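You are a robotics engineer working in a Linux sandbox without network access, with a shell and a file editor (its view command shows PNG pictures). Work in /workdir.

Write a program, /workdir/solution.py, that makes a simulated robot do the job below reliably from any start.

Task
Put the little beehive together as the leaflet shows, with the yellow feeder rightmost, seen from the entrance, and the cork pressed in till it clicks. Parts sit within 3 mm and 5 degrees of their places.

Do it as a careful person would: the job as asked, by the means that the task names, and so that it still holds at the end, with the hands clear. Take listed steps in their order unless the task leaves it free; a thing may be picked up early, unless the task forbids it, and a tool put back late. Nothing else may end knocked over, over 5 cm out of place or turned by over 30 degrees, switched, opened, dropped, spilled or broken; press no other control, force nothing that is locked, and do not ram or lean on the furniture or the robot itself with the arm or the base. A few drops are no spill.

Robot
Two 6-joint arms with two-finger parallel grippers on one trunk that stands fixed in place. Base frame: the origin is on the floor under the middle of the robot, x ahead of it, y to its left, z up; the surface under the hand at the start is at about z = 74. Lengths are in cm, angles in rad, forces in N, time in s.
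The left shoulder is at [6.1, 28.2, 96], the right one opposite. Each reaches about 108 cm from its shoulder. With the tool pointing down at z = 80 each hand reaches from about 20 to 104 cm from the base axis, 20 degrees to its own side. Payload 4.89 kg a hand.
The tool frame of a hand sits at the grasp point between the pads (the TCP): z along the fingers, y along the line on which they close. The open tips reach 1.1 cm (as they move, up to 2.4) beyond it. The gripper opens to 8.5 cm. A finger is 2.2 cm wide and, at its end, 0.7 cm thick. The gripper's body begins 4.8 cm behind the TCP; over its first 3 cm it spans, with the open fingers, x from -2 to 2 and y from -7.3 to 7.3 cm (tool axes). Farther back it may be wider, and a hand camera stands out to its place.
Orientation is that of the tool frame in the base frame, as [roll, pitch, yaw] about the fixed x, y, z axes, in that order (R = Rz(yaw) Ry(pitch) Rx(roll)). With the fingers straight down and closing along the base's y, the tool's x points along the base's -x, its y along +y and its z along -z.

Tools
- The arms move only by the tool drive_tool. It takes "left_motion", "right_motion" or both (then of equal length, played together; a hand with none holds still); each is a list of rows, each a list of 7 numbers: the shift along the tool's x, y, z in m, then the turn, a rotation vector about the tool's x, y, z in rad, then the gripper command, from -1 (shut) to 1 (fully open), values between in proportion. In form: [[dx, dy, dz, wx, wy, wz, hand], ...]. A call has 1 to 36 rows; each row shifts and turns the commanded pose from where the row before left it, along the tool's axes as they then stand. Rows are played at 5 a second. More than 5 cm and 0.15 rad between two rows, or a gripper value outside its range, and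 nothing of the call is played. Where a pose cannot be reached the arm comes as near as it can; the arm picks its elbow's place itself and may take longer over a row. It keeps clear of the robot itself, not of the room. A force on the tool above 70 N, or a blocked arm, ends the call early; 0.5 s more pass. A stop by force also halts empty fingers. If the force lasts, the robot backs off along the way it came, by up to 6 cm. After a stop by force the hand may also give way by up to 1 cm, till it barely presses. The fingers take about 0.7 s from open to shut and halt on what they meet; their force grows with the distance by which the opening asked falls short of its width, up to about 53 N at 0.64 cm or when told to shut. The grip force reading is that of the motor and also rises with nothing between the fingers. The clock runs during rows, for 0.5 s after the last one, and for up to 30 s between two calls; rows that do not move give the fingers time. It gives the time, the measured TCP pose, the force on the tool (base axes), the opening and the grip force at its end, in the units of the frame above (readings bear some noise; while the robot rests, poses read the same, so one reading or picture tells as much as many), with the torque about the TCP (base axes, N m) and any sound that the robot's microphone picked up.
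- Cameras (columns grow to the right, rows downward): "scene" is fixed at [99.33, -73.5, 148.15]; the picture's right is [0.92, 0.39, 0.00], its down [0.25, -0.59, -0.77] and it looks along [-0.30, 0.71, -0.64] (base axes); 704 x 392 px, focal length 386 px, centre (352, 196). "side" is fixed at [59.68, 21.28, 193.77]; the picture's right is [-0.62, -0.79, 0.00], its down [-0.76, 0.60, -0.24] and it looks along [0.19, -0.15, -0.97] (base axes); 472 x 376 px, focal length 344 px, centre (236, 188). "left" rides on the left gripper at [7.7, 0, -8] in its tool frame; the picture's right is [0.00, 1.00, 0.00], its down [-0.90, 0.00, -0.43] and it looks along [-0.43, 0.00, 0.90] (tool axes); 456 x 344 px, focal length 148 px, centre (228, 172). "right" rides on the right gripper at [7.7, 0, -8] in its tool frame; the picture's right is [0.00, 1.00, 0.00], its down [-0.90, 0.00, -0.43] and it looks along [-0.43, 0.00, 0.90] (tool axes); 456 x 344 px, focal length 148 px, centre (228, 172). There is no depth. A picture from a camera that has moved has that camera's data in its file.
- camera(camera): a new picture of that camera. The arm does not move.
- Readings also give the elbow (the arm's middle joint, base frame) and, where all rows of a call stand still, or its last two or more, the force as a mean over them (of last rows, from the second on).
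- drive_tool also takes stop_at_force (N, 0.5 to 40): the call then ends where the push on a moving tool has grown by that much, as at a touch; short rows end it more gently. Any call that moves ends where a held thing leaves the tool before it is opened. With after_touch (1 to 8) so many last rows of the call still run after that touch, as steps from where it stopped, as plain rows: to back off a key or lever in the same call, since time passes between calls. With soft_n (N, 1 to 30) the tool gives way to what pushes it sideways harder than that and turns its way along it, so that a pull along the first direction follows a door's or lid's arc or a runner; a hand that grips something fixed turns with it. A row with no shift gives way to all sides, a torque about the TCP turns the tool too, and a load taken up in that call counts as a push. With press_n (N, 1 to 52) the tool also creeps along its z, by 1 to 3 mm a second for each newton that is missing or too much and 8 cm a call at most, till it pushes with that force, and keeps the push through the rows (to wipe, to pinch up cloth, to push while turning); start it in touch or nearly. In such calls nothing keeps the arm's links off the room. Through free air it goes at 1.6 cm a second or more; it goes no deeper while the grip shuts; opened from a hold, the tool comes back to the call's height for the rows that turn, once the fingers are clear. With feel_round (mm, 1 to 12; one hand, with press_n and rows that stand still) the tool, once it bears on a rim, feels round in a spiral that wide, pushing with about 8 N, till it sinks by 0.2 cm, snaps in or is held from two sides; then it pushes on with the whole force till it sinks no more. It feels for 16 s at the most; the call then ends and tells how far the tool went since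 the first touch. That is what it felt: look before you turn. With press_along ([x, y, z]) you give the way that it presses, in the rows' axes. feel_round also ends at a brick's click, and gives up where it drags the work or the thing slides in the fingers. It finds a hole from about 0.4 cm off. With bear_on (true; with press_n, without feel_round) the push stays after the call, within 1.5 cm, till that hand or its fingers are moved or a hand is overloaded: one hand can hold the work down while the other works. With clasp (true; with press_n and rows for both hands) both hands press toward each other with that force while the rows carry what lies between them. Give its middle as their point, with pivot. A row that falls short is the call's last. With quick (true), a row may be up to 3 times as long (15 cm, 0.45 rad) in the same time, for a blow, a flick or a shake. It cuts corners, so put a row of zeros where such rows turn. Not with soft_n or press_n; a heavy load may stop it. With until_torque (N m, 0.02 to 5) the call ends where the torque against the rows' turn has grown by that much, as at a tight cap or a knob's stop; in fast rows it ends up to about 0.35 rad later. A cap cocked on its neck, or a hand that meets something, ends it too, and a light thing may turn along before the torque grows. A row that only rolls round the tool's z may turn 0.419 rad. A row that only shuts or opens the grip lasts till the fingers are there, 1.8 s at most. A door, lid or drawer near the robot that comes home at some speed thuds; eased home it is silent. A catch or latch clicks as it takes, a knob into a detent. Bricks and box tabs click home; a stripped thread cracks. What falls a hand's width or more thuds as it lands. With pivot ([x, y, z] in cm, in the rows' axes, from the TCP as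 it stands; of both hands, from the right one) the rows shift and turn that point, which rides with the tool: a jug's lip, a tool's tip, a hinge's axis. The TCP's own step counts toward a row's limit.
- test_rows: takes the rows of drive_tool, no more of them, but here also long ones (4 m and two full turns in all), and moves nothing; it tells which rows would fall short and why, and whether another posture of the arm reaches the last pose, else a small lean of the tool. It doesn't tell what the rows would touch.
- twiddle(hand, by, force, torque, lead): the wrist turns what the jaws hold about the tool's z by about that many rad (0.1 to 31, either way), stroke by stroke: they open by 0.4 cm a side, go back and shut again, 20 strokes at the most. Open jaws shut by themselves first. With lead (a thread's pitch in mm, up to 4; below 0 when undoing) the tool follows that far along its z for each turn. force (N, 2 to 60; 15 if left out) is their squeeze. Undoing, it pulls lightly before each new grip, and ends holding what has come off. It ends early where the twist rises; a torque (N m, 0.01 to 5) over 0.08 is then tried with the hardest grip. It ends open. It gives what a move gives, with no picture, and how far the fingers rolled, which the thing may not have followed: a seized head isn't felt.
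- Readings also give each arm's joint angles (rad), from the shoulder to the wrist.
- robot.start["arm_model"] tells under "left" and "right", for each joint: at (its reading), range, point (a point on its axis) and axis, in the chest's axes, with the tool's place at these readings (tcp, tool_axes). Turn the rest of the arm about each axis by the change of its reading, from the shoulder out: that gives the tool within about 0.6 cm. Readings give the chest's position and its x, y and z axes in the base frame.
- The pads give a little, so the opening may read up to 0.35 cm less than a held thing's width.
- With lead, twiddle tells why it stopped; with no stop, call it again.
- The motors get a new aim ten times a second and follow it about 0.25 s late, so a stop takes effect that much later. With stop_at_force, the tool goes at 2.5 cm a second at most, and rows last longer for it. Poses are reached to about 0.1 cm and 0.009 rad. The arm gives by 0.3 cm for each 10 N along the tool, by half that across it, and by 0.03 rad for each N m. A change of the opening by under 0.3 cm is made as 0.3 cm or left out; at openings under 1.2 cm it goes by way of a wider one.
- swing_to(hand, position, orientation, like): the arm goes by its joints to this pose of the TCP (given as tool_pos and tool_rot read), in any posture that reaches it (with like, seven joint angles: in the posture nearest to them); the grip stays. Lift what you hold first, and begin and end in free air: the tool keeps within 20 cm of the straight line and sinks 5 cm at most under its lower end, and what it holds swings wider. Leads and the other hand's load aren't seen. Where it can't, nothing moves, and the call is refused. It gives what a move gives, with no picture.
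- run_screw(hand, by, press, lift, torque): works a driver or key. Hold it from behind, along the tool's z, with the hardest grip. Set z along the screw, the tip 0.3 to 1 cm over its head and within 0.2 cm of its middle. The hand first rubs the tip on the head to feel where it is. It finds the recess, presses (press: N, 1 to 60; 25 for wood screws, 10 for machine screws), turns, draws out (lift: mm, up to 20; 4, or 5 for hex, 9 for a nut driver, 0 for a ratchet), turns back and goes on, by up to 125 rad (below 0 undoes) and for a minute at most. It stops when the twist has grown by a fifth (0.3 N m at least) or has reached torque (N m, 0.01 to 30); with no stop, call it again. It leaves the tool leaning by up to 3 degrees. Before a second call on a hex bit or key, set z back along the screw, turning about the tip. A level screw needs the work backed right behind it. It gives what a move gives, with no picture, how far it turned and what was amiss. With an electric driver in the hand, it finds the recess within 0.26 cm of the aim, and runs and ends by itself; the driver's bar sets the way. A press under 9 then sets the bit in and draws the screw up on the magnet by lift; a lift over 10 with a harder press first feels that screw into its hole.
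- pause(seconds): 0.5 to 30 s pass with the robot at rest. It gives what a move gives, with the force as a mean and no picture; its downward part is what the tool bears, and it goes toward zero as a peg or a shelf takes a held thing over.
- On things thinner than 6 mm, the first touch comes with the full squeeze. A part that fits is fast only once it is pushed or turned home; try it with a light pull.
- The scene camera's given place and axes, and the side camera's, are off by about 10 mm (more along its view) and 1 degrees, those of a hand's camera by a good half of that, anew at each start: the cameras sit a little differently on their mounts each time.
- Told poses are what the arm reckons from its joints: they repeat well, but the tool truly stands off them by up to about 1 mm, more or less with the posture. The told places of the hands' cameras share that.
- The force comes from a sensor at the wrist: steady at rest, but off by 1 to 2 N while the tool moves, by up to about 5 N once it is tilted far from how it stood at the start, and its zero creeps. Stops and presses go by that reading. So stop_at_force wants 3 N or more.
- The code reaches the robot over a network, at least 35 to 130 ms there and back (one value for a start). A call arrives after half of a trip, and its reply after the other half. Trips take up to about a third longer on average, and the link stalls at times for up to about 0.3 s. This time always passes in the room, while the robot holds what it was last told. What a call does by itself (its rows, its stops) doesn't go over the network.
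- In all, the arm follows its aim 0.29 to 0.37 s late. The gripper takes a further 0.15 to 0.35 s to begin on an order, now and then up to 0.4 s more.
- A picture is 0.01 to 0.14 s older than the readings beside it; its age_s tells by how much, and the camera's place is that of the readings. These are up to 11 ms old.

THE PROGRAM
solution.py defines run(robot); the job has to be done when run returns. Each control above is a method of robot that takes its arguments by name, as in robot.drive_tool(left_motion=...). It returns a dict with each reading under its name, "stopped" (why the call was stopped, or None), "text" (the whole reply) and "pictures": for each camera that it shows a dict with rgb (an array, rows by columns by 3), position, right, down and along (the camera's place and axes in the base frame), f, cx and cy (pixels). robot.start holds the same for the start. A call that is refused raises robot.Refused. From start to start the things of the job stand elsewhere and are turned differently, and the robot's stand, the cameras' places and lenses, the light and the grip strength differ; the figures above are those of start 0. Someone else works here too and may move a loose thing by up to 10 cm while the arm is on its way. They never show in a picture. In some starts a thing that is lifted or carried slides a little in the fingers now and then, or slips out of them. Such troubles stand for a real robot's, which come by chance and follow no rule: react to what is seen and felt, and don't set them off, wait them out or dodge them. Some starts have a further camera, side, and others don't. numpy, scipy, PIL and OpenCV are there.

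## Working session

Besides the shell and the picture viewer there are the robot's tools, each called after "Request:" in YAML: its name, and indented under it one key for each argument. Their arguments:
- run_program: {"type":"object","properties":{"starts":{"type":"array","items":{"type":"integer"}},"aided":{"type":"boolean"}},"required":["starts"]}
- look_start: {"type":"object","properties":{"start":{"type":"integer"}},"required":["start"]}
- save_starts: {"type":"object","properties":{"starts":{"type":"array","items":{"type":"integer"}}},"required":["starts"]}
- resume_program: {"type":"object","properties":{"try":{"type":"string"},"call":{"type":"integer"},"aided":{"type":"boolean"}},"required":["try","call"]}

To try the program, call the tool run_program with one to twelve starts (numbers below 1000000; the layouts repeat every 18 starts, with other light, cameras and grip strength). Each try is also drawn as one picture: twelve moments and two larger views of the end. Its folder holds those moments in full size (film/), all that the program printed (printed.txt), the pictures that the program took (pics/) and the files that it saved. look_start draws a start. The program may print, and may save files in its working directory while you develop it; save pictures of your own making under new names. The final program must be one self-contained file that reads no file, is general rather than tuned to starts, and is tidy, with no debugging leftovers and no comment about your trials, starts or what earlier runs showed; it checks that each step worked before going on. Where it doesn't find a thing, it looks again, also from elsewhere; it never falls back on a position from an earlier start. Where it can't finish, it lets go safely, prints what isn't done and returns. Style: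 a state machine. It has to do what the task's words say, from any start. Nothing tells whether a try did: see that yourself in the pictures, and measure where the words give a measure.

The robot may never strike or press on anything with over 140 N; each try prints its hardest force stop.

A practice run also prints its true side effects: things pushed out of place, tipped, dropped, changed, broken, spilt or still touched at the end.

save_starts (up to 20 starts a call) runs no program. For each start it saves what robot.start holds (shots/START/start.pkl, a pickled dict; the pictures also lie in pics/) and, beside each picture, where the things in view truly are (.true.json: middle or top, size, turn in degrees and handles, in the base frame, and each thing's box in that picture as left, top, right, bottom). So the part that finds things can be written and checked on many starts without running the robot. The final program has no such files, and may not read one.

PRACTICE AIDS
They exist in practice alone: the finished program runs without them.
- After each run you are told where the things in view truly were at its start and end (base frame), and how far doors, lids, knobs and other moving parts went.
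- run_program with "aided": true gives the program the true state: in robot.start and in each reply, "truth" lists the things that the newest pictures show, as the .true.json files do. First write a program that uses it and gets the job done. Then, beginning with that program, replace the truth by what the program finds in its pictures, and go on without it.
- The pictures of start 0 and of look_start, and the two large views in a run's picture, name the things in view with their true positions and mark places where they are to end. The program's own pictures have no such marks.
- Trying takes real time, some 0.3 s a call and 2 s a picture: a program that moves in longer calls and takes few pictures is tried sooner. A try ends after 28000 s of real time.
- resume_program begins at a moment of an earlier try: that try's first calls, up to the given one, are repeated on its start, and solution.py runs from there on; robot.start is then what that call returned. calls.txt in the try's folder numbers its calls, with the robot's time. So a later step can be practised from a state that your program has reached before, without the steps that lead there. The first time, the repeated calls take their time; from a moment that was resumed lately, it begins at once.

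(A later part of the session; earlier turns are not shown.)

Request:
run_program:
  starts: [105,106,107,108,109,110,111,112,113,114,115,116]
  aided: true

```text
start 105: the program ran to its end; ended at 862 s after 424 calls; force stops 0; side effects: none; picture: runs/029_start105/film.png
truly, at the start (base frame, cm): hive floor middle [86.9, -0.3, 75.9], turned -170.0 degrees; entrance block middle [73.0, 5.7, 75.0], turned 61.0 degrees; deep hive box middle [107.6, 41.8, 79.8], turned 30.0 degrees; deep frame middle [68.3, 38.7, 80.5], turned -19.0 degrees; deep frame middle [76.4, 35.9, 80.5], turned -19.0 degrees; deep frame middle [80.5, 34.5, 80.5], turned -19.0 degrees; frame feeder middle [72.4, 37.3, 80.5], turned -19.0 degrees; queen excluder middle [72.0, 18.4, 75.5], turned -1.0 degrees; shallow hive box middle [94.1, -45.6, 78.2], turned 104.0 degrees; shallow frame middle [66.8, -36.5, 78.9], turned 0.0 degrees; shallow frame middle [74.2, -46.5, 77.3], turned 107.0 degrees; shallow frame middle [99.0, -20.8, 77.3], turned 121.0 degrees; shallow frame middle [79.7, -36.5, 78.9], turned 0.0 degrees; inner cover middle [96.3, 19.6, 75.5], turned 8.0 degrees; hive roof middle [74.5, -19.5, 76.7], turned 0.0 degrees; cork bung middle [65.7, -0.2, 75.1], turned -93.0 degrees
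truly, at the end (base frame, cm): hive floor middle [78.5, 0.0, 75.9], turned -90.0 degrees; entrance block middle [96.1, 0.0, 74.6], turned -165.0 degrees; deep hive box middle [107.6, 41.8, 79.8], turned 30.0 degrees; deep frame middle [68.3, 38.7, 80.5], turned -19.0 degrees; deep frame middle [76.4, 35.9, 80.5], turned -19.0 degrees; deep frame middle [80.5, 34.5, 80.5], turned -19.0 degrees; frame feeder middle [72.4, 37.3, 80.5], turned -19.0 degrees; queen excluder middle [72.0, 18.4, 75.5], turned -1.0 degrees; shallow hive box middle [94.1, -45.6, 78.2], turned 104.0 degrees; shallow frame middle [66.8, -36.5, 78.9], turned 0.0 degrees; shallow frame middle [74.2, -46.5, 77.3], turned 107.0 degrees; shallow frame middle [99.0, -20.8, 77.3], turned 121.0 degrees; shallow frame middle [79.7, -36.5, 78.9], turned 0.0 degrees; inner cover middle [96.3, 19.6, 75.5], turned 8.0 degrees; hive roof middle [74.5, -19.5, 76.7], turned 0.0 degrees; cork bung middle [65.7, -0.2, 75.1], turned -93.0 degrees
#34 carry TROUBLE Trouble('the entrance block left the fingers')
#44 found entrance block [95.  32.5 74.8] up [ 0.01  1.   -0.09] err [-0.01 -0.08  0.19] yaw 0.6 tilt 95.3/90
#63 turn entrance block to [96.  3. 75.] up [0. 1. 0.] cost 13
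#84 turn entrance block to [96. -1. 75.] up [0. 1. 0.] cost 12
#102 turn entrance block to [96. -1. 75.] up [0. 1. 0.] cost 12
#118 turn entrance block to [96. -1. 75.] up [0. 1. 0.] cost 12
#134 turn entrance block to [96. -1. 75.] up [0. 1. 0.] cost 12
#150 turn entrance block to [96. -1. 75.] up [0. 1. 0.] cost 12
#166 turn entrance block to [96. -1. 75.] up [0. 1. 0.] cost 12
#182 turn entrance block to [96. -1. 75.] up [0. 1. 0.] cost 12
#198 turn entrance block to [96. -1. 75.] up [0. 1. 0.] cost 12
#214 turn entrance block to [96. -1. 75.] up [0. 1. 0.] cost 12
#230 turn entrance block to [96. -1. 75.] up [0. 1. 0.] cost 12
#246 turn entrance block to [96. -1. 75.] up [0. 1. 0.] cost 12
#262 turn entrance block to [96. -1. 75.] up [0. 1. 0.] cost 12
#278 turn entrance block to [96. -1. 75.] up [0. 1. 0.] cost 12
#294 turn entrance block to [96. -1. 75.] up [0. 1. 0.] cost 12
#310 turn entrance block to [96. -1. 75.] up [0. 1. 0.] cost 12
#326 turn entrance block to [96. -1. 75.] up [0. 1. 0.] cost 12
#342 turn entrance block to [96. -1. 75.] up [0. 1. 0.] cost 12
#358 turn entrance block to [96. -1. 75.] up [0. 1. 0.] cost 12
#374 turn entrance block to [96. -1. 75.] up [0. 1. 0.] cost 12
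#390 turn entrance block to [96. -1. 75.] up [0. 1. 0.] cost 12
#406 turn entrance block to [96. -1. 75.] up [0. 1. 0.] cost 12
Not done (the entrance block left the fingers): entrance block, deep box, deep frame, deep frame, deep frame, feeder, queen excluder, shallow box, shallow frame, shallow frame, shallow frame, shallow frame, inner cover, cork, roof
calls 424 real 1853

start 106: the program ran to its end; ended at 1781 s after 827 calls; force stops 0; side effects: none; picture: runs/029_start106/film.png
truly, at the start (base frame, cm): hive floor middle [87.0, -4.2, 75.9], turned -91.0 degrees; entrance block middle [70.0, -7.3, 75.0], turned 17.0 degrees; deep hive box middle [99.2, 31.6, 79.8], turned 171.0 degrees; deep frame middle [66.4, 34.8, 80.5], turned -14.0 degrees; deep frame middle [74.8, 32.8, 80.5], turned -14.0 degrees; deep frame middle [79.0, 31.8, 80.5], turned -14.0 degrees; frame feeder middle [70.6, 33.8, 80.5], turned -14.0 degrees; queen excluder middle [72.7, 14.4, 75.5], turned 8.0 degrees; shallow hive box middle [96.0, -50.6, 78.2], turned -102.0 degrees; shallow frame middle [66.3, -47.6, 78.9], turned 9.0 degrees; shallow frame middle [70.5, -46.9, 78.9], turned 9.0 degrees; shallow frame middle [96.1, -23.4, 77.3], turned -178.0 degrees; shallow frame middle [79.0, -45.5, 78.9], turned 9.0 degrees; inner cover middle [94.0, 14.0, 75.5], turned 0.0 degrees; hive roof middle [76.8, -25.0, 76.7], turned 5.0 degrees; cork bung middle [70.0, -2.2, 75.1], turned 109.0 degrees
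truly, at the end (base frame, cm): hive floor middle [81.3, -6.1, 75.9], turned 90.0 degrees; entrance block middle [86.2, -6.1, 76.2], turned 90.0 degrees; deep hive box middle [79.8, -6.1, 83.0], turned 90.0 degrees; deep frame middle [79.9, -11.4, 83.1], turned -90.0 degrees; deep frame middle [79.9, -7.9, 83.1], turned -90.0 degrees; deep frame middle [79.7, -4.4, 83.1], turned -90.0 degrees; frame feeder middle [79.8, -0.9, 83.1], turned -90.0 degrees; queen excluder middle [79.9, -6.2, 89.8], turned -90.0 degrees; shallow hive box middle [79.9, -6.2, 94.9], turned -90.0 degrees; shallow frame middle [79.8, -8.0, 95.0], turned 90.0 degrees; shallow frame middle [79.8, -4.6, 95.0], turned 90.0 degrees; shallow frame middle [79.8, -1.0, 95.0], turned -90.0 degrees; shallow frame middle [79.8, -11.4, 95.0], turned 90.0 degrees; inner cover middle [79.8, -6.2, 100.1], turned -90.0 degrees; hive roof middle [79.8, -6.3, 103.7], turned -90.0 degrees; cork bung middle [79.8, -6.2, 100.0], turned -101.0 degrees
#92 DROP deep box in carry at [83.15, 8.39, 91.08]
#94 carry TROUBLE Trouble('the deep box left the fingers')
#109 found deep box [84.4 -0.1 83.2] up [0.01 0.07 1.  ] err [-0.07 -0.17  0.01] yaw -0.1 tilt 4.1/4
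#230 DROP feeder in grasp at [70.39, 33.16, 98.81]
#232 grasp TROUBLE Trouble('the feeder left the fingers')
#241 found feeder [70.6 33.6 80.6] up [0.   0.01 1.  ] err [-0.05  0.07 -0.16] yaw -0.0 tilt 0.4/3
#332 seat TROUBLE Trouble("the feeder doesn't go into its place")
#484 carry TROUBLE Trouble('the shallow frame left the fingers')
#498 found shallow frame [ 81.6 -48.2  79.5] up [0.42 0.91 0.02] err [ 0.03 -0.07  0.04] yaw 25.2 tilt 88.7/89
#498 turn shallow frame to [ 95. -49.  79.] up [0.  1.  0.2] cost 7
#515 turn shallow frame to [ 90. -52.  74.] up [0. 0. 1.] cost 5
#595 carry TROUBLE Trouble('the inner cover left the fingers')
#604 found inner cover [93.2 13.7 75.5] up [0. 0. 1.] err [-0.1  -0.17 -0.03] yaw -0.4 tilt 0.1/0
#637 DROP cork in carry at [69.1, -2.34, 107.39]
#639 carry TROUBLE Trouble('the cork left the fingers')
#736 found cork [68.7 25.7 75.5] up [ 0.99  0.11 -0.02] err [ 0.01 -0.07  0.  ] yaw 82.8 tilt 91.1/90
#736 turn cork to [85. 18. 75.] up [1.  0.  0.1] cost 9
#754 turn cork to [ 94. -20.  74.] up [0. 0. 1.] cost 5
The hive is built.
calls 827 real 2461

start 107: the program ran to its end; ended at 4447 s after 1365 calls; force stops 1, the hardest at 92 N; side effects: none; picture: runs/029_start107/film.png
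truly, at the start (base frame, cm): hive floor middle [82.4, -0.4, 75.9], turned -88.0 degrees; entrance block middle [97.9, 6.5, 75.0], turned 64.0 degrees; deep hive box middle [93.7, 41.9, 79.8], turned 19.0 degrees; deep frame middle [65.4, 35.2, 80.5], turned 3.0 degrees; deep frame middle [73.9, 35.7, 80.5], turned 3.0 degrees; deep frame middle [78.2, 36.0, 80.5], turned 3.0 degrees; frame feeder middle [69.7, 35.5, 80.5], turned 3.0 degrees; queen excluder middle [73.0, 19.6, 75.5], turned 3.0 degrees; shallow hive box middle [97.9, -24.5, 78.2], turned -85.0 degrees; shallow frame middle [66.4, -35.4, 78.9], turned -2.0 degrees; shallow frame middle [70.7, -35.6, 78.9], turned -2.0 degrees; shallow frame middle [74.9, -35.8, 78.9], turned -2.0 degrees; shallow frame middle [87.9, -41.7, 77.3], turned 133.0 degrees; inner cover middle [107.3, 19.2, 75.5], turned 4.0 degrees; hive roof middle [77.2, -19.7, 76.7], turned 1.0 degrees; cork bung middle [68.5, -6.2, 75.1], turned -128.0 degrees
truly, at the end (base frame, cm): hive floor middle [78.6, -0.4, 75.9], turned 111.0 degrees; entrance block middle [83.2, 1.5, 76.2], turned 111.0 degrees; deep hive box middle [77.1, -1.0, 83.0], turned -69.0 degrees; deep frame middle [79.1, -5.9, 83.1], turned -69.0 degrees; deep frame middle [76.4, 0.5, 83.1], turned -69.0 degrees; deep frame middle [77.8, -2.6, 83.1], turned -68.0 degrees; frame feeder middle [75.1, 3.8, 83.1], turned -69.0 degrees; queen excluder middle [79.8, -6.7, 90.3], turned -65.0 degrees; shallow hive box middle [79.7, -6.4, 95.4], turned -65.0 degrees; shallow frame middle [80.0, -4.9, 90.4], turned -46.0 degrees; shallow frame middle [80.6, -8.0, 95.6], turned -65.0 degrees; shallow frame middle [79.0, -4.9, 95.4], turned -65.0 degrees; shallow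 frame middle [82.0, -11.1, 95.8], turned 115.0 degrees; inner cover middle [107.3, 19.2, 75.5], turned 4.0 degrees; hive roof middle [77.2, -19.7, 76.7], turned 1.0 degrees; cork bung middle [68.5, -6.2, 75.1], turned -128.0 degrees
0.15 -0.03] yaw -0.1 tilt 0.1/0
#238 check TROUBLE Trouble("the queen excluder doesn't sit in its place")
#348 seat TROUBLE Trouble("the shallow box doesn't go into its place")
#508 DROP shallow frame in carry at [76.81, -5.72, 109.49]
#510 carry TROUBLE Trouble('the shallow frame left the fingers')
#612 found shallow frame [76.8 -2.  97.7] up [0.47 0.86 0.19] err [-0.78  0.08 -1.79] yaw -2.1 tilt 78.9/37
#612 turn shallow frame to [74. 18. 74.] up [0. 0. 1.] cost 5
#669 drag shallow frame to [78. 11. 74.] up [ 0.1 -0.   1. ] cost -1
#774 found shallow frame [76.1  2.  92.4] up [1.   0.03 0.04] err [-4.32  4.03  1.76] yaw 7.3 tilt 87.7/89
#774 turn shallow frame to [92. 15. 79.] up [0.  1.  0.2] cost 10
#778 drag shallow frame to [89. 14. 76.] up [ 0. -0.  1.] cost 1
#870 found shallow frame [72.   4.1 91.3] up [-0.33  0.11  0.94] err [-8.4   6.11  0.74] yaw 24.3 tilt 20.5/89
#870 turn shallow frame to [96. 44. 74.] up [0. 0. 1.] cost 4
#977 found shallow frame [77.5  1.3 98.3] up [0.03 0.06 1.  ] err [-2.08  3.46  2.66] yaw 4.9 tilt 3.9/0
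#1090 found shallow frame [74.5  5.4 93.2] up [0.36 0.9  0.25] err [-5.22  7.65 -2.43] yaw 29.5 tilt 75.3/0
#1090 turn shallow frame to [97. 41. 79.] up [0.  1.  0.2] cost 8
#1094 turn shallow frame to [97. 41. 79.] up [0.  1.  0.2] cost 8
#1099 grasp TROUBLE Trouble("the shallow frame wasn't between the fingers")
#1100 turn shallow frame to [95. 33. 79.] up [0.  1.  0.2] cost 9
#1108 grasp TROUBLE Trouble("the fingers didn't shut on the shallow frame")
#1110 drag shallow frame to [76. 12. 75.] up [0. 0. 1.] cost -1
#1223 found shallow frame [77.2  4.9 92.4] up [ 0.53  0.85 -0.02] err [-2.47  7.73  1.85] yaw -49.4 tilt 91.3/89
#1223 turn shallow frame to [93. 37. 79.] up [0.  1.  0.2] cost 7
#1231 grasp TROUBLE Trouble("the fingers didn't shut on the shallow frame")
#1233 turn shallow frame to [93. 37. 79.] up [0.  1.  0.2] cost 8
#1239 grasp TROUBLE Trouble("the fingers didn't shut on the shallow frame")
#1241 turn shallow frame to [93. 37. 79.] up [0.  1.  0.2] cost 9
#1249 grasp TROUBLE Trouble("the fingers didn't shut on the shallow frame")
#1251 turn shallow frame to [93. 37. 79.] up [0.  1.  0.2] cost 10
#1259 grasp TROUBLE Trouble("the fingers didn't shut on the shallow frame")
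#1363 found shallow frame [111.5 -36.9  74.1] up [ 0.73 -0.19 -0.65] err [ 29.54 -25.83 -21.73] yaw -80.1 tilt 130.7/3
Not done (no grasp and no way were found for the next part): shallow frame, inner cover, cork, roof
calls 1365 real 5409

start 108: the program ran to its end; ended at 1498 s after 656 calls; force stops 0; side effects: none; picture: runs/029_start108/film.png
truly, at the start (base frame, cm): hive floor middle [81.9, 9.7, 75.9], turned -85.0 degrees; entrance block middle [99.5, 5.3, 75.0], turned 68.0 degrees; deep hive box middle [96.0, 53.5, 79.8], turned 87.0 degrees; deep frame middle [68.6, 49.2, 80.5], turned -8.0 degrees; deep frame middle [77.2, 48.0, 80.5], turned -8.0 degrees; deep frame middle [81.4, 47.4, 80.5], turned -8.0 degrees; frame feeder middle [72.9, 48.6, 80.5], turned -8.0 degrees; queen excluder middle [72.3, 30.8, 75.5], turned 0.0 degrees; shallow hive box middle [94.8, -31.6, 78.2], turned 112.0 degrees; shallow frame middle [67.0, -32.8, 78.9], turned 12.0 degrees; shallow frame middle [71.2, -31.9, 78.9], turned 12.0 degrees; shallow frame middle [75.5, -31.0, 78.9], turned 12.0 degrees; shallow frame middle [95.6, -13.3, 77.3], turned 45.0 degrees; inner cover middle [93.3, 28.4, 75.5], turned -2.0 degrees; hive roof middle [72.4, -13.3, 76.7], turned 5.0 degrees; cork bung middle [89.0, -3.9, 75.1], turned 4.0 degrees
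truly, at the end (base frame, cm): hive floor middle [81.9, 9.7, 75.9], turned -85.0 degrees; entrance block middle [77.1, 9.2, 76.2], turned -84.0 degrees; deep hive box middle [83.5, 9.7, 83.0], turned 95.0 degrees; deep frame middle [83.4, 11.4, 83.1], turned -85.0 degrees; deep frame middle [83.6, 8.0, 83.1], turned -85.0 degrees; deep frame middle [83.1, 15.0, 83.1], turned -84.0 degrees; frame feeder middle [84.1, 4.5, 83.1], turned -84.0 degrees; queen excluder middle [83.4, 9.8, 89.8], turned -85.0 degrees; shallow hive box middle [83.4, 9.8, 94.9], turned 95.0 degrees; shallow frame middle [82.9, 15.1, 95.0], turned 95.0 degrees; shallow frame middle [83.5, 8.1, 95.0], turned 95.0 degrees; shallow frame middle [83.8, 4.7, 95.0], turned 95.0 degrees; shallow frame middle [83.2, 11.5, 95.0], turned 95.0 degrees; inner cover middle [83.4, 9.8, 100.1], turned 95.0 degrees; hive roof middle [83.3, 9.7, 103.7], turned 95.0 degrees; cork bung middle [83.4, 9.8, 99.9], turned -13.0 degrees
#32 DROP entrance block in carry at [92.12, 8.53, 83.17]
#34 carry TROUBLE Trouble('the entrance block left the fingers')
#43 found entrance block [94.5 10.4 74.5] up [-0.01  1.    0.03] err [-0.07 -0.03 -0.13] yaw -0.7 tilt 88.1/90
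#43 turn entrance block to [67. 14. 75.] up [0. 1. 0.] cost 13
#60 turn entrance block to [66. 16. 74.] up [0. 0. 1.] cost 8
#160 DROP deep frame in carry at [69.71, 47.44, 98.28]
#162 carry TROUBLE Trouble('the deep frame left the fingers')
#171 found deep frame [67.6 49.4 85.9] up [-0.54  0.58  0.61] err [-0.15 -0.01 -0.19] yaw -14.0 tilt 52.5/53
#171 turn deep frame to [96. 48. 74.] up [0. 0. 1.] cost 3
#221 DROP deep frame in grasp at [77.04, 47.37, 91.88]
#223 grasp TROUBLE Trouble('the deep frame left the fingers')
#232 found deep frame [77.2 47.9 80.4] up [-0.02  0.    1.  ] err [-0.03 -0.08 -0.08] yaw 0.2 tilt 1.0/0
#267 DROP feeder in carry at [86.01, 11.42, 102.46]
#269 carry TROUBLE Trouble('the feeder left the fingers')
#278 found feeder [85.8 11.1 93.4] up [0.01 0.1  1.  ] err [-0.08 -0.16  0.01] yaw -0.2 tilt 5.6/5
#392 DROP shallow frame in carry at [82.15, 11.02, 109.1]
#394 carry TROUBLE Trouble('the shallow frame left the fingers')
#495 found shallow frame [83.1 11.5 94.9] up [ 0.02 -0.    1.  ] err [-0.22 -0.06 -0.06] yaw 0.3 tilt 1.0/0
The hive is built.
calls 656 real 2152

start 109: the program ran to its end; ended at 1288 s after 620 calls; force stops 0; side effects: none; picture: runs/029_start109/film.png
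truly, at the start (base frame, cm): hive floor middle [84.3, -0.5, 75.9], turned -93.0 degrees; entrance block middle [64.3, -1.4, 75.0], turned -119.0 degrees; deep hive box middle [99.0, 42.8, 79.8], turned -18.0 degrees; deep frame middle [66.4, 41.4, 80.5], turned -8.0 degrees; deep frame middle [74.9, 40.2, 80.5], turned -8.0 degrees; deep frame middle [79.2, 39.6, 80.5], turned -8.0 degrees; frame feeder middle [70.7, 40.8, 80.5], turned -8.0 degrees; queen excluder middle [74.0, 23.7, 75.5], turned -5.0 degrees; shallow hive box middle [96.4, -43.1, 78.2], turned -94.0 degrees; shallow frame middle [64.2, -41.7, 77.3], turned -5.0 degrees; shallow frame middle [92.1, -19.7, 77.3], turned 28.0 degrees; shallow frame middle [77.1, -40.2, 78.9], turned -12.0 degrees; shallow frame middle [101.3, -9.7, 77.3], turned 168.0 degrees; inner cover middle [96.5, 21.6, 75.5], turned 28.0 degrees; hive roof middle [74.0, -20.8, 76.7], turned 3.0 degrees; cork bung middle [66.5, 12.5, 75.1], turned 102.0 degrees
truly, at the end (base frame, cm): hive floor middle [77.4, 0.3, 75.9], turned 105.0 degrees; entrance block middle [82.2, 1.6, 76.2], turned -75.0 degrees; deep hive box middle [76.0, -0.2, 83.0], turned -74.0 degrees; deep frame middle [76.5, -1.9, 83.1], turned -74.0 degrees; deep frame middle [75.6, 1.5, 83.1], turned -75.0 degrees; deep frame middle [77.5, -5.3, 83.1], turned -74.0 degrees; frame feeder middle [74.7, 4.9, 83.1], turned -74.0 degrees; queen excluder middle [75.9, -0.1, 89.8], turned -74.0 degrees; shallow hive box middle [76.0, -0.2, 94.9], turned -75.0 degrees; shallow frame middle [75.5, 1.5, 95.0], turned 105.0 degrees; shallow frame middle [77.4, -5.3, 95.0], turned 106.0 degrees; shallow frame middle [76.5, -1.9, 95.0], turned -75.0 degrees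; shallow frame middle [74.7, 4.9, 95.0], turned -74.0 degrees; inner cover middle [76.1, -0.3, 100.1], turned -75.0 degrees; hive roof middle [76.2, -0.2, 103.7], turned -75.0 degrees; cork bung middle [76.1, -0.3, 99.9], turned 100.0 degrees
#94 grasp TROUBLE Trouble('the deep frame left the fingers')
#104 found deep frame [66.6 41.5 80.5] up [-0.01 -0.01  1.  ] err [ 0.17  0.14 -0.02] yaw 0.0 tilt 0.7/0
#140 DROP deep frame in carry at [70.13, 3.79, 102.11]
#142 carry TROUBLE Trouble('the deep frame left the fingers')
#152 found deep frame [74.1  5.2 90. ] up [-0.    0.72  0.69] err [ 0.13 -0.02  0.12] yaw -0.5 tilt 46.0/46
#152 turn deep frame to [92. 38. 74.] up [0. 0. 1.] cost 5
#256 DROP queen excluder in carry at [80.84, 11.13, 94.75]
#258 carry TROUBLE Trouble('the queen excluder left the fingers')
#267 found queen excluder [87.2 14.8 77.4] up [-0.01 -0.3   0.95] err [ 0.1   0.02 -0.01] yaw -0.1 tilt 17.6/17
#419 DROP shallow frame in carry at [87.79, -3.21, 110.15]
#421 carry TROUBLE Trouble('the shallow frame left the fingers')
#439 found shallow frame [102.  -13.1  74.6] up [1.   0.03 0.05] err [-0.03 -0.11 -0.26] yaw -0.6 tilt 87.1/89
#439 drag shallow frame to [ 92. -27.  74.] up [1.  0.  0.1] cost 13
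#456 found shallow frame [ 89.2 -25.9  74.8] up [-1.   -0.01  0.01] err [-0.01 -0.11 -0.05] yaw -0.5 tilt 89.3/89
#456 turn shallow frame to [71. 20. 79.] up [ 0.  -1.   0.2] cost 11
#475 turn shallow frame to [90. 38. 74.] up [0. 0. 1.] cost 4
#554 DROP cork in carry at [66.27, 12.73, 95.27]
#556 carry TROUBLE Trouble('the cork left the fingers')
#565 found cork [67.  13.3 75.1] up [-0.01 -0.02  1.  ] err [ 0.12 -0.01  0.05] yaw -17.0 tilt 1.5/0
The hive is built.
calls 620 real 1982

start 110: the program ran to its end; ended at 1455 s after 627 calls; force stops 0; side effects: none; picture: runs/029_start110/film.png
truly, at the start (base frame, cm): hive floor middle [80.5, 5.4, 75.9], turned 84.0 degrees; entrance block middle [63.2, -0.9, 75.0], turned -89.0 degrees; deep hive box middle [101.1, 49.0, 79.8], turned 103.0 degrees; deep frame middle [70.6, 43.7, 80.5], turned -20.0 degrees; deep frame middle [78.7, 40.8, 80.5], turned -20.0 degrees; deep frame middle [82.7, 39.3, 80.5], turned -20.0 degrees; frame feeder middle [74.6, 42.2, 80.5], turned -20.0 degrees; queen excluder middle [73.3, 24.0, 75.5], turned 0.0 degrees; shallow hive box middle [97.1, -35.0, 78.2], turned -151.0 degrees; shallow frame middle [68.1, -31.9, 78.9], turned -10.0 degrees; shallow frame middle [72.4, -32.6, 78.9], turned -10.0 degrees; shallow frame middle [76.6, -33.4, 78.9], turned -10.0 degrees; shallow frame middle [93.2, -16.9, 77.3], turned 144.0 degrees; inner cover middle [105.0, 18.4, 75.5], turned 2.0 degrees; hive roof middle [72.7, -14.8, 76.7], turned 3.0 degrees; cork bung middle [65.0, 12.0, 75.1], turned 175.0 degrees
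truly, at the end (base frame, cm): hive floor middle [80.5, 5.5, 75.9], turned 84.0 degrees; entrance block middle [85.5, 5.1, 76.2], turned -96.0 degrees; deep hive box middle [79.1, 5.7, 83.0], turned 84.0 degrees; deep frame middle [78.7, 0.6, 83.1], turned -96.0 degrees; deep frame middle [78.9, 3.9, 83.1], turned -96.0 degrees; deep frame middle [79.4, 7.4, 83.1], turned -96.0 degrees; frame feeder middle [79.6, 10.9, 83.1], turned -96.0 degrees; queen excluder middle [79.2, 5.8, 89.8], turned -96.0 degrees; shallow hive box middle [79.3, 5.7, 94.9], turned -96.0 degrees; shallow frame middle [79.5, 7.4, 95.0], turned -96.0 degrees; shallow frame middle [79.8, 10.9, 95.0], turned -96.0 degrees; shallow frame middle [79.1, 4.0, 95.0], turned -96.0 degrees; shallow frame middle [78.8, 0.6, 95.0], turned 84.0 degrees; inner cover middle [79.2, 5.7, 100.1], turned 84.0 degrees; hive roof middle [79.3, 5.6, 103.7], turned -96.0 degrees; cork bung middle [79.2, 5.7, 100.0], turned 168.0 degrees
#60 DROP deep box in carry at [97.73, 54.59, 90.29]
#62 carry TROUBLE Trouble('the deep box left the fingers')
#70 found deep box [99.  48.9 79.8] up [0. 0. 1.] err [0.02 0.05 0.02] yaw 0.3 tilt 0.1/0
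#181 grasp TROUBLE Trouble('the feeder left the fingers')
#190 found feeder [74.6 42.2 80.5] up [-0. -0.  1.] err [ 0.03 -0.02  0.02] yaw -0.1 tilt 0.1/0
#326 DROP shallow frame in carry at [73.89, -27.08, 96.41]
#328 carry TROUBLE Trouble('the shallow frame left the fingers')
#343 found shallow frame [ 81.8 -14.1  76.5] up [-0.98  0.18 -0.08] err [-0.05  0.09  0.11] yaw 73.0 tilt 94.3/96
#369 drag shallow frame to [ 93. -22.  77.] up [-1.   0.2 -0.1] cost 6
#384 found shallow frame [ 92.  -18.1  74.8] up [-1.   -0.01  0.02] err [ 0.09  0.14 -0.12] yaw -0.1 tilt 88.8/89
#384 drag shallow frame to [ 92. -17.  75.] up [-1. -0.  0.] cost 17
#399 found shallow frame [ 93.9 -13.9  75. ] up [-1.   -0.03 -0.08] err [-0.03  0.07  0.05] yaw -2.2 tilt 94.7/89
#399 drag shallow frame to [ 96. -14.  75.] up [-1.  -0.  -0.1] cost 17
#416 found shallow frame [ 97.1 -10.8  75. ] up [-1.   -0.01 -0.05] err [-0.02 -0.01  0.06] yaw -1.1 tilt 93.0/89
#416 drag shallow frame to [ 98. -10.  75.] up [-1.  -0.  -0.1] cost 17
#431 found shallow frame [98.9 -7.1 74.8] up [-1.   -0.02  0.04] err [-0.08 -0.11 -0.05] yaw -0.9 tilt 87.6/89
#431 drag shallow frame to [98. -6. 75.] up [-1. -0.  0.] cost 17
#446 found shallow frame [98.9 -2.9 74.9] up [1.   0.02 0.04] err [-0.09 -0.2   0.02] yaw -1.6 tilt 87.8/89
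#446 drag shallow frame to [ 98. -20.  75.] up [1. 0. 0.] cost 8
#467 found shallow frame [ 99.1 -16.1  74.9] up [ 1.    0.03 -0.06] err [-0.09  0.13  0.02] yaw -3.0 tilt 93.2/89
#467 drag shallow frame to [ 93. -27.  75.] up [ 1.   0.  -0.1] cost 6
#482 found shallow frame [ 95.9 -24.5  74.7] up [-1.   -0.03  0.04] err [ 0.1   0.12 -0.15] yaw -1.9 tilt 87.8/89
#482 turn shallow frame to [ 97. -25.  79.] up [0.  1.  0.2] cost 8
#501 turn shallow frame to [70. 26. 74.] up [0. 0. 1.] cost 4
The hive is built.
calls 627 real 2648

start 111: the program ran to its end; ended at 761 s after 419 calls; force stops 0; side effects: none; picture: runs/029_start111/film.png
truly, at the start (base frame, cm): hive floor middle [83.5, 0.0, 75.9], turned -90.0 degrees; entrance block middle [66.0, 7.7, 75.0], turned -170.0 degrees; deep hive box middle [99.3, 41.3, 79.8], turned 26.0 degrees; deep frame middle [70.3, 38.5, 80.5], turned -9.0 degrees; deep frame middle [78.8, 37.1, 80.5], turned -9.0 degrees; deep frame middle [83.0, 36.4, 80.5], turned -9.0 degrees; frame feeder middle [74.5, 37.8, 80.5], turned -9.0 degrees; queen excluder middle [74.9, 19.6, 75.5], turned 7.0 degrees; shallow hive box middle [94.9, -39.8, 78.2], turned 117.0 degrees; shallow frame middle [69.3, -45.7, 77.3], turned -101.0 degrees; shallow frame middle [62.4, -26.7, 77.3], turned 177.0 degrees; shallow frame middle [98.1, -15.9, 77.3], turned -157.0 degrees; shallow frame middle [79.7, -36.5, 78.9], turned 0.0 degrees; inner cover middle [105.5, 11.6, 75.5], turned -162.0 degrees; hive roof middle [74.5, -19.5, 76.7], turned 0.0 degrees; cork bung middle [90.7, -16.2, 75.1], turned 48.0 degrees
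truly, at the end (base frame, cm): hive floor middle [76.5, 0.0, 75.9], turned -90.0 degrees; entrance block middle [71.6, 0.0, 76.2], turned -90.0 degrees; deep hive box middle [78.0, -0.1, 83.0], turned -90.0 degrees; deep frame middle [78.0, 5.1, 83.1], turned -90.0 degrees; deep frame middle [78.1, 1.7, 83.1], turned -90.0 degrees; deep frame middle [78.1, -1.9, 83.1], turned -90.0 degrees; frame feeder middle [77.9, -5.4, 83.1], turned -90.0 degrees; queen excluder middle [77.9, -0.2, 89.8], turned 90.0 degrees; shallow hive box middle [77.8, -0.3, 94.9], turned -90.0 degrees; shallow frame middle [77.7, -2.1, 95.0], turned -90.0 degrees; shallow frame middle [77.8, 4.9, 95.0], turned -90.0 degrees; shallow frame middle [77.7, -5.5, 95.0], turned -90.0 degrees; shallow frame middle [77.9, 1.4, 95.0], turned 90.0 degrees; inner cover middle [77.9, -0.4, 100.1], turned -90.0 degrees; hive roof middle [77.8, -0.3, 103.7], turned -90.0 degrees; cork bung middle [77.9, -0.4, 99.9], turned 70.0 degrees
#178 DROP feeder in seat at [77.63, -5.16, 100.18]
#180 seat TROUBLE Trouble('the feeder left the fingers')
#190 found feeder [78.  -5.1 83.1] up [0. 0. 1.] err [0.07 0.06 0.02] yaw -0.0 tilt 0.0/0
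#275 DROP shallow frame in carry at [77.59, 0.99, 108.96]
#277 carry TROUBLE Trouble('the shallow frame left the fingers')
#288 found shallow frame [77.9  1.6 95.1] up [ 0. -0.  1.] err [-0.12  0.03  0.1 ] yaw -0.6 tilt 0.1/0
The hive is built.
calls 419 real 961

start 112: the program ran to its end; ended at 1601 s after 750 calls; force stops 0; side effects: none; picture: runs/029_start112/film.png
truly, at the start (base frame, cm): hive floor middle [97.9, -2.5, 75.9], turned -24.0 degrees; entrance block middle [72.2, 6.9, 75.0], turned -155.0 degrees; deep hive box middle [102.8, 42.7, 79.8], turned 118.0 degrees; deep frame middle [65.8, 37.5, 80.5], turned 7.0 degrees; deep frame middle [74.3, 38.5, 80.5], turned 7.0 degrees; deep frame middle [78.6, 39.0, 80.5], turned 7.0 degrees; frame feeder middle [70.1, 38.0, 80.5], turned 7.0 degrees; queen excluder middle [71.0, 18.5, 75.5], turned 0.0 degrees; shallow hive box middle [98.1, -40.2, 78.2], turned 151.0 degrees; shallow frame middle [66.5, -36.3, 78.9], turned -3.0 degrees; shallow frame middle [70.8, -36.6, 78.9], turned -3.0 degrees; shallow frame middle [93.0, -20.7, 77.3], turned -32.0 degrees; shallow frame middle [79.4, -37.1, 78.9], turned -3.0 degrees; inner cover middle [93.8, 20.4, 75.5], turned 1.0 degrees; hive roof middle [72.6, -18.6, 76.7], turned -1.0 degrees; cork bung middle [79.2, -4.9, 75.1], turned 135.0 degrees
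truly, at the end (base frame, cm): hive floor middle [79.6, 0.0, 75.9], turned 90.0 degrees; entrance block middle [84.5, -0.1, 76.2], turned -90.0 degrees; deep hive box middle [78.1, -0.1, 83.0], turned 90.0 degrees; deep frame middle [78.2, -5.4, 83.1], turned -90.0 degrees; deep frame middle [78.1, 1.7, 83.1], turned -90.0 degrees; deep frame middle [78.2, -1.8, 83.1], turned 90.0 degrees; frame feeder middle [78.1, 5.2, 83.1], turned -90.0 degrees; queen excluder middle [78.2, -0.1, 89.8], turned -90.0 degrees; shallow hive box middle [78.2, -0.1, 94.9], turned -90.0 degrees; shallow frame middle [78.2, 1.7, 95.0], turned 90.0 degrees; shallow frame middle [78.2, 5.2, 95.0], turned 90.0 degrees; shallow frame middle [78.1, -5.4, 95.0], turned -90.0 degrees; shallow frame middle [78.2, -1.8, 95.0], turned 90.0 degrees; inner cover middle [78.2, -0.1, 100.1], turned -90.0 degrees; hive roof middle [78.2, -0.1, 103.7], turned -90.0 degrees; cork bung middle [78.2, -0.1, 99.9], turned 137.0 degrees
#184 grasp TROUBLE Trouble('the deep frame left the fingers')
#193 found deep frame [74.6 38.6 80.7] up [0.05 0.01 1.  ] err [ 0.29 -0.04  0.16] yaw 0.4 tilt 3.1/0
#279 found shallow box [ 94.8 -47.4  78.1] up [0. 0. 1.] err [-0.02  0.1  -0.07] yaw 0.5 tilt 0.1/0
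#383 seat TROUBLE Trouble("the shallow box doesn't go into its place")
#487 carry TROUBLE Trouble('the shallow frame left the fingers')
#501 found shallow frame [ 79.2 -37.1  78.5] up [-0.81  0.57  0.14] err [ 0.   -0.06 -0.08] yaw -46.2 tilt 82.1/83
#501 turn shallow frame to [ 99. -38.  79.] up [0.  1.  0.2] cost 9
#507 grasp TROUBLE Trouble("the shallow frame wasn't between the fingers")
#508 turn shallow frame to [ 99. -38.  79.] up [0.  1.  0.2] cost 9
#537 drag shallow frame to [ 96. -35.  78.] up [-0.8  0.6  0.1] cost 13
#558 found shallow frame [ 81.7 -37.   77.8] up [ 0.87 -0.43  0.26] err [-0.09  0.05 -0.11] yaw -36.6 tilt 75.1/75
#558 turn shallow frame to [ 98. -33.  79.] up [ 0.  -1.   0.2] cost 8
#576 turn shallow frame to [74. 18. 74.] up [0. 0. 1.] cost 4
#632 DROP inner cover in carry at [86.89, 7.59, 105.76]
#634 carry TROUBLE Trouble('the inner cover left the fingers')
#651 found inner cover [77.4 18.4 75.5] up [-0. -0.  1.] err [0.03 0.06 0.05] yaw -0.3 tilt 0.1/0
#716 carry TROUBLE Trouble('the roof left the fingers')
#724 found roof [ 73.  -18.6  76.6] up [-0.  0.  1.] err [-0.05  0.02 -0.06] yaw -0.0 tilt 0.0/0
The hive is built.
calls 750 real 2501

start 113: the program ran to its end; ended at 116 s after 36 calls; force stops 0; side effects: none; picture: runs/029_start113/film.png
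truly, at the start (base frame, cm): hive floor middle [86.7, -9.6, 75.9], turned -95.0 degrees; entrance block middle [104.1, -3.5, 75.0], turned -30.0 degrees; deep hive box middle [101.5, 34.6, 79.8], turned -160.0 degrees; deep frame middle [68.0, 24.5, 80.5], turned 9.0 degrees; deep frame middle [76.5, 25.9, 80.5], turned 9.0 degrees; deep frame middle [80.7, 26.6, 80.5], turned 9.0 degrees; frame feeder middle [72.3, 25.2, 80.5], turned 9.0 degrees; queen excluder middle [73.3, 9.0, 75.5], turned 0.0 degrees; shallow hive box middle [93.3, -57.1, 78.2], turned 168.0 degrees; shallow frame middle [63.7, -46.2, 78.4], turned -155.0 degrees; shallow frame middle [72.2, -55.8, 77.3], turned 97.0 degrees; shallow frame middle [76.7, -45.2, 78.1], turned -90.0 degrees; shallow frame middle [92.6, -30.9, 77.3], turned 56.0 degrees; inner cover middle [98.4, 10.1, 75.5], turned -6.0 degrees; hive roof middle [75.9, -29.1, 76.7], turned 1.0 degrees; cork bung middle [69.4, -11.5, 75.1], turned -72.0 degrees
truly, at the end (base frame, cm): hive floor middle [86.7, -9.6, 75.9], turned -95.0 degrees; entrance block middle [104.1, -3.5, 75.0], turned -30.0 degrees; deep hive box middle [101.5, 34.6, 79.8], turned -160.0 degrees; deep frame middle [68.0, 24.5, 80.5], turned 9.0 degrees; deep frame middle [76.5, 25.9, 80.5], turned 9.0 degrees; deep frame middle [80.7, 26.6, 80.5], turned 9.0 degrees; frame feeder middle [72.3, 25.2, 80.5], turned 9.0 degrees; queen excluder middle [73.3, 9.0, 75.5], turned 0.0 degrees; shallow hive box middle [93.3, -57.1, 78.2], turned 168.0 degrees; shallow frame middle [63.7, -46.2, 78.4], turned -155.0 degrees; shallow frame middle [72.2, -55.8, 77.3], turned 97.0 degrees; shallow frame middle [76.7, -45.2, 78.1], turned -90.0 degrees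; shallow frame middle [92.6, -30.9, 77.3], turned 56.0 degrees; inner cover middle [98.4, 10.1, 75.5], turned -6.0 degrees; hive roof middle [75.9, -29.1, 76.7], turned 1.0 degrees; cork bung middle [69.4, -11.5, 75.1], turned -72.0 degrees
#28 found entrance block [104.2  -3.5  74.8] up [0.   0.03 1.  ] err [ 0.14 -0.   -0.16] yaw 0.2 tilt 1.9/0
#34 found entrance block [104.2  -3.5  74.8] up [0.01 0.05 1.  ] err [ 0.13 -0.01 -0.16] yaw -0.0 tilt 3.0/0
Not done (no grasp and no way were found for the next part): entrance block, deep box, deep frame, deep frame, deep frame, feeder, queen excluder, shallow box, shallow frame, shallow frame, shallow frame, shallow frame, inner cover, cork, roof
calls 36 real 458

start 114: the program ran to its end; ended at 1489 s after 835 calls; force stops 0; side effects: none; picture: runs/029_start114/film.png
truly, at the start (base frame, cm): hive floor middle [83.1, 0.1, 75.9], turned 13.0 degrees; entrance block middle [67.1, 6.3, 75.0], turned -163.0 degrees; deep hive box middle [101.4, 40.8, 79.8], turned -175.0 degrees; deep frame middle [71.4, 42.3, 80.5], turned -29.0 degrees; deep frame middle [79.0, 38.1, 80.5], turned -29.0 degrees; deep frame middle [82.7, 36.1, 80.5], turned -29.0 degrees; frame feeder middle [75.2, 40.2, 80.5], turned -29.0 degrees; queen excluder middle [72.2, 19.8, 75.5], turned 1.0 degrees; shallow hive box middle [98.1, -42.9, 78.2], turned -12.0 degrees; shallow frame middle [68.8, -39.1, 78.9], turned -10.0 degrees; shallow frame middle [63.2, -40.7, 77.3], turned -179.0 degrees; shallow frame middle [97.3, -21.5, 77.3], turned 140.0 degrees; shallow frame middle [81.5, -41.3, 78.9], turned -10.0 degrees; inner cover middle [100.1, 20.3, 75.5], turned -10.0 degrees; hive roof middle [73.6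, -22.9, 76.7], turned -1.0 degrees; cork bung middle [67.8, 0.7, 75.1], turned -124.0 degrees
truly, at the end (base frame, cm): hive floor middle [79.3, -0.2, 75.9], turned 77.0 degrees; entrance block middle [84.1, -1.3, 76.2], turned -103.0 degrees; deep hive box middle [77.8, 0.2, 83.0], turned 77.0 degrees; deep frame middle [76.6, -4.9, 83.1], turned -104.0 degrees; deep frame middle [77.4, -1.4, 83.1], turned -103.0 degrees; deep frame middle [78.3, 1.9, 83.1], turned -104.0 degrees; frame feeder middle [79.0, 5.4, 83.1], turned 76.0 degrees; queen excluder middle [77.9, 0.2, 89.8], turned -103.0 degrees; shallow hive box middle [78.0, 0.1, 94.9], turned 77.0 degrees; shallow frame middle [78.3, 1.9, 95.0], turned -103.0 degrees; shallow frame middle [76.8, -4.9, 95.0], turned -103.0 degrees; shallow frame middle [79.2, 5.3, 95.0], turned 77.0 degrees; shallow frame middle [77.6, -1.5, 95.0], turned 77.0 degrees; inner cover middle [77.9, 0.2, 100.1], turned -103.0 degrees; hive roof middle [77.8, 0.2, 103.7], turned -103.0 degrees; cork bung middle [77.8, 0.2, 99.9], turned -115.0 degrees
#186 DROP feeder in carry at [78.81, 25.13, 100.65]
#188 carry TROUBLE Trouble('the feeder left the fingers')
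#203 found feeder [69.  21.  77.4] up [-0.98 -0.21 -0.02] err [-0.08  0.14  0.07] yaw 84.5 tilt 91.4/92
#203 turn feeder to [107.  -3.  79.] up [ 0.  -1.   0.1] cost 10
#222 turn feeder to [94. 40. 74.] up [0. 0. 1.] cost 5
#229 grasp TROUBLE Trouble("the feeder wasn't between the fingers")
#321 seat TROUBLE Trouble("the feeder doesn't go into its place")
#339 found feeder [93.8 42.3 79.4] up [0.02 1.   0.1 ] err [-0.14 -0.01  0.09] yaw 0.6 tilt 84.5/84
#346 turn feeder to [96. 48. 74.] up [0. 0. 1.] cost 5
#494 seat TROUBLE Trouble("the queen excluder doesn't go into its place")
#636 DROP shallow frame in carry at [74.14, -23.03, 102.91]
#638 carry TROUBLE Trouble('the shallow frame left the fingers')
#652 found shallow frame [ 90.2 -34.5  77.4] up [ 0.04 -0.01 -1.  ] err [0.14 0.35 0.06] yaw 25.0 tilt 177.4/180
#652 turn shallow frame to [67. 13. 79.] up [0.  1.  0.2] cost 11
#672 turn shallow frame to [72. 20. 74.] up [0. 0. 1.] cost 4
The hive is built.
calls 835 real 1993

start 115: the program ran to its end; ended at 1286 s after 947 calls; force stops 0; side effects: none; picture: runs/029_start115/film.png
truly, at the start (base frame, cm): hive floor middle [82.5, 6.4, 75.9], turned -90.0 degrees; entrance block middle [64.9, 8.5, 75.0], turned -65.0 degrees; deep hive box middle [94.8, 43.0, 79.8], turned 7.0 degrees; deep frame middle [66.5, 44.3, 80.5], turned 5.0 degrees; deep frame middle [75.1, 45.1, 80.5], turned 5.0 degrees; deep frame middle [79.4, 45.5, 80.5], turned 5.0 degrees; frame feeder middle [70.8, 44.7, 80.5], turned 5.0 degrees; queen excluder middle [74.0, 26.1, 75.5], turned -1.0 degrees; shallow hive box middle [95.3, -12.5, 78.2], turned -174.0 degrees; shallow frame middle [85.2, -29.0, 77.3], turned -29.0 degrees; shallow frame middle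 [93.7, -39.9, 77.3], turned 102.0 degrees; shallow frame middle [73.3, -28.1, 78.1], turned -82.0 degrees; shallow frame middle [94.7, -28.8, 77.3], turned 42.0 degrees; inner cover middle [105.6, 19.0, 75.5], turned 64.0 degrees; hive roof middle [74.5, -14.5, 76.7], turned 0.0 degrees; cork bung middle [68.0, -3.3, 75.1], turned -167.0 degrees
truly, at the end (base frame, cm): hive floor middle [75.0, 0.8, 75.9], turned -87.0 degrees; entrance block middle [70.2, 0.6, 76.2], turned -87.0 degrees; deep hive box middle [83.7, 6.7, 82.2], turned -74.0 degrees; deep frame middle [66.5, 44.3, 80.5], turned 5.0 degrees; deep frame middle [75.1, 45.1, 80.5], turned 5.0 degrees; deep frame middle [79.4, 45.5, 80.5], turned 5.0 degrees; frame feeder middle [70.8, 44.7, 80.5], turned 5.0 degrees; queen excluder middle [74.0, 26.1, 75.5], turned -1.0 degrees; shallow hive box middle [95.2, -12.9, 78.2], turned -171.0 degrees; shallow frame middle [85.2, -29.0, 77.3], turned -29.0 degrees; shallow frame middle [93.7, -39.9, 77.3], turned 102.0 degrees; shallow frame middle [73.3, -28.1, 78.1], turned -82.0 degrees; shallow frame middle [94.7, -28.8, 77.3], turned 42.0 degrees; inner cover middle [109.2, 13.0, 75.5], turned 68.0 degrees; hive roof middle [74.1, -15.7, 76.7], turned 3.0 degrees; cork bung middle [65.3, -3.8, 75.1], turned 172.0 degrees
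#57 carry TROUBLE Trouble("the hive isn't seen where it stood")
#72 inspect TROUBLE IndexError('list index out of range')
#175 seat TROUBLE Trouble("the deep box doesn't go into its place")
#192 inspect TROUBLE IndexError('list index out of range')
#295 seat TROUBLE Trouble("the deep box doesn't go into its place")
#312 inspect TROUBLE IndexError('list index out of range')
#415 seat TROUBLE Trouble("the deep box doesn't go into its place")
#432 inspect TROUBLE IndexError('list index out of range')
#535 seat TROUBLE Trouble("the deep box doesn't go into its place")
#552 inspect TROUBLE IndexError('list index out of range')
#655 seat TROUBLE Trouble("the deep box doesn't go into its place")
#672 inspect TROUBLE IndexError('list index out of range')
#680 grasp TROUBLE Trouble('the deep box left the fingers')
#689 found deep box [93.8 40.3 79.9] up [0. 0. 1.] err [ 0.01 -0.04  0.12] yaw -0.3 tilt 0.1/0
#701 carry TROUBLE Trouble("the hive isn't seen where it stood")
#820 seat TROUBLE Trouble("the deep box doesn't go into its place")
#941 seat TROUBLE Trouble("the deep box doesn't go into its place")
Not done (the deep box doesn't go into its place): deep box, deep frame, deep frame, deep frame, feeder, queen excluder, shallow box, shallow frame, shallow frame, shallow frame, shallow frame, inner cover, cork, roof
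calls 947 real 1726

start 116: the program ran to its end; ended at 1414 s after 701 calls; force stops 0; side effects: none; picture: runs/029_start116/film.png
truly, at the start (base frame, cm): hive floor middle [81.4, -5.6, 75.9], turned -89.0 degrees; entrance block middle [67.2, -1.9, 75.0], turned -54.0 degrees; deep hive box middle [95.6, 37.4, 79.8], turned 145.0 degrees; deep frame middle [65.7, 29.2, 80.5], turned 3.0 degrees; deep frame middle [74.2, 29.7, 80.5], turned 3.0 degrees; deep frame middle [78.5, 30.0, 80.5], turned 3.0 degrees; frame feeder middle [70.0, 29.5, 80.5], turned 3.0 degrees; queen excluder middle [77.0, 13.0, 75.5], turned 6.0 degrees; shallow hive box middle [97.1, -45.7, 78.2], turned 111.0 degrees; shallow frame middle [70.4, -41.2, 78.9], turned -1.0 degrees; shallow frame middle [74.7, -41.3, 78.9], turned -1.0 degrees; shallow frame middle [79.0, -41.3, 78.9], turned -1.0 degrees; shallow frame middle [83.3, -41.4, 78.9], turned -1.0 degrees; inner cover middle [107.3, 9.7, 75.5], turned -56.0 degrees; hive roof middle [73.6, -24.1, 76.7], turned 2.0 degrees; cork bung middle [67.7, -11.7, 75.1], turned -30.0 degrees
truly, at the end (base frame, cm): hive floor middle [81.4, -5.7, 75.9], turned -88.0 degrees; entrance block middle [76.6, -6.0, 76.2], turned -88.0 degrees; deep hive box middle [83.0, -5.7, 83.0], turned 92.0 degrees; deep frame middle [82.9, -0.6, 83.1], turned -88.0 degrees; deep frame middle [83.1, -7.4, 83.1], turned 92.0 degrees; deep frame middle [83.1, -4.0, 83.1], turned 92.0 degrees; frame feeder middle [83.2, -11.0, 83.1], turned -88.0 degrees; queen excluder middle [82.9, -5.6, 89.8], turned 92.0 degrees; shallow hive box middle [82.8, -5.7, 94.9], turned -88.0 degrees; shallow frame middle [82.9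, -10.9, 95.0], turned 92.0 degrees; shallow frame middle [82.8, -7.3, 95.0], turned 92.0 degrees; shallow frame middle [82.6, -0.3, 95.0], turned 92.0 degrees; shallow frame middle [82.8, -3.8, 95.0], turned 91.0 degrees; inner cover middle [82.7, -5.7, 100.1], turned -88.0 degrees; hive roof middle [82.8, -5.7, 103.7], turned -89.0 degrees; cork bung middle [82.7, -5.7, 99.9], turned -83.0 degrees
#72 DROP deep box in seat at [82.56, 2.61, 90.59]
#74 seat TROUBLE Trouble('the left arm fell short of its pose')
#77 carry TROUBLE Trouble('the deep box left the fingers')
#85 found deep box [87.3 14.9 81.2] up [-0.   -0.25  0.97] err [-0.09  0.01 -0.02] yaw 0.5 tilt 14.7/15
#153 grasp TROUBLE Trouble('the deep frame left the fingers')
#162 found deep frame [78.6 30.  80.4] up [0.02 0.   1.  ] err [-0.03  0.02 -0.09] yaw -0.1 tilt 0.9/0
#308 grasp TROUBLE Trouble('the feeder left the fingers')
#321 found feeder [69.8 29.5 80.5] up [-0.  0.  1.] err [-0.13 -0.    0.04] yaw -0.1 tilt 0.3/0
#394 found shallow box [ 97.5 -55.   78.2] up [-0. -0.  1.] err [-0.1   0.11 -0.  ] yaw 0.4 tilt 0.1/0
#404 carry TROUBLE Trouble('the shallow box left the fingers')
#418 found shallow box [ 97.2 -52.1  78.2] up [-0. -0.  1.] err [-0.08  0.08  0.02] yaw -0.3 tilt 0.1/0
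#582 DROP cork in carry at [68.38, -10.73, 89.0]
#584 carry TROUBLE Trouble('the cork left the fingers')
#593 found cork [68.3 -7.9 75.5] up [-0.14  0.99  0.02] err [-0.06  0.11  0.05] yaw -9.8 tilt 89.0/90
#593 turn cork to [ 92. -22.  74.] up [0. 0. 1.] cost 7
#648 grasp TROUBLE Trouble('the roof left the fingers')
#657 found roof [ 73.5 -23.9  76.7] up [0. 0. 1.] err [-0.08  0.1   0.04] yaw -0.0 tilt 0.3/0
#665 grasp TROUBLE Trouble('the roof left the fingers')
#674 found roof [ 73.5 -24.   76.7] up [0. 0. 1.] err [-0.11  0.12  0.03] yaw -0.1 tilt 0.2/0
The hive is built.
calls 701 real 1918
```

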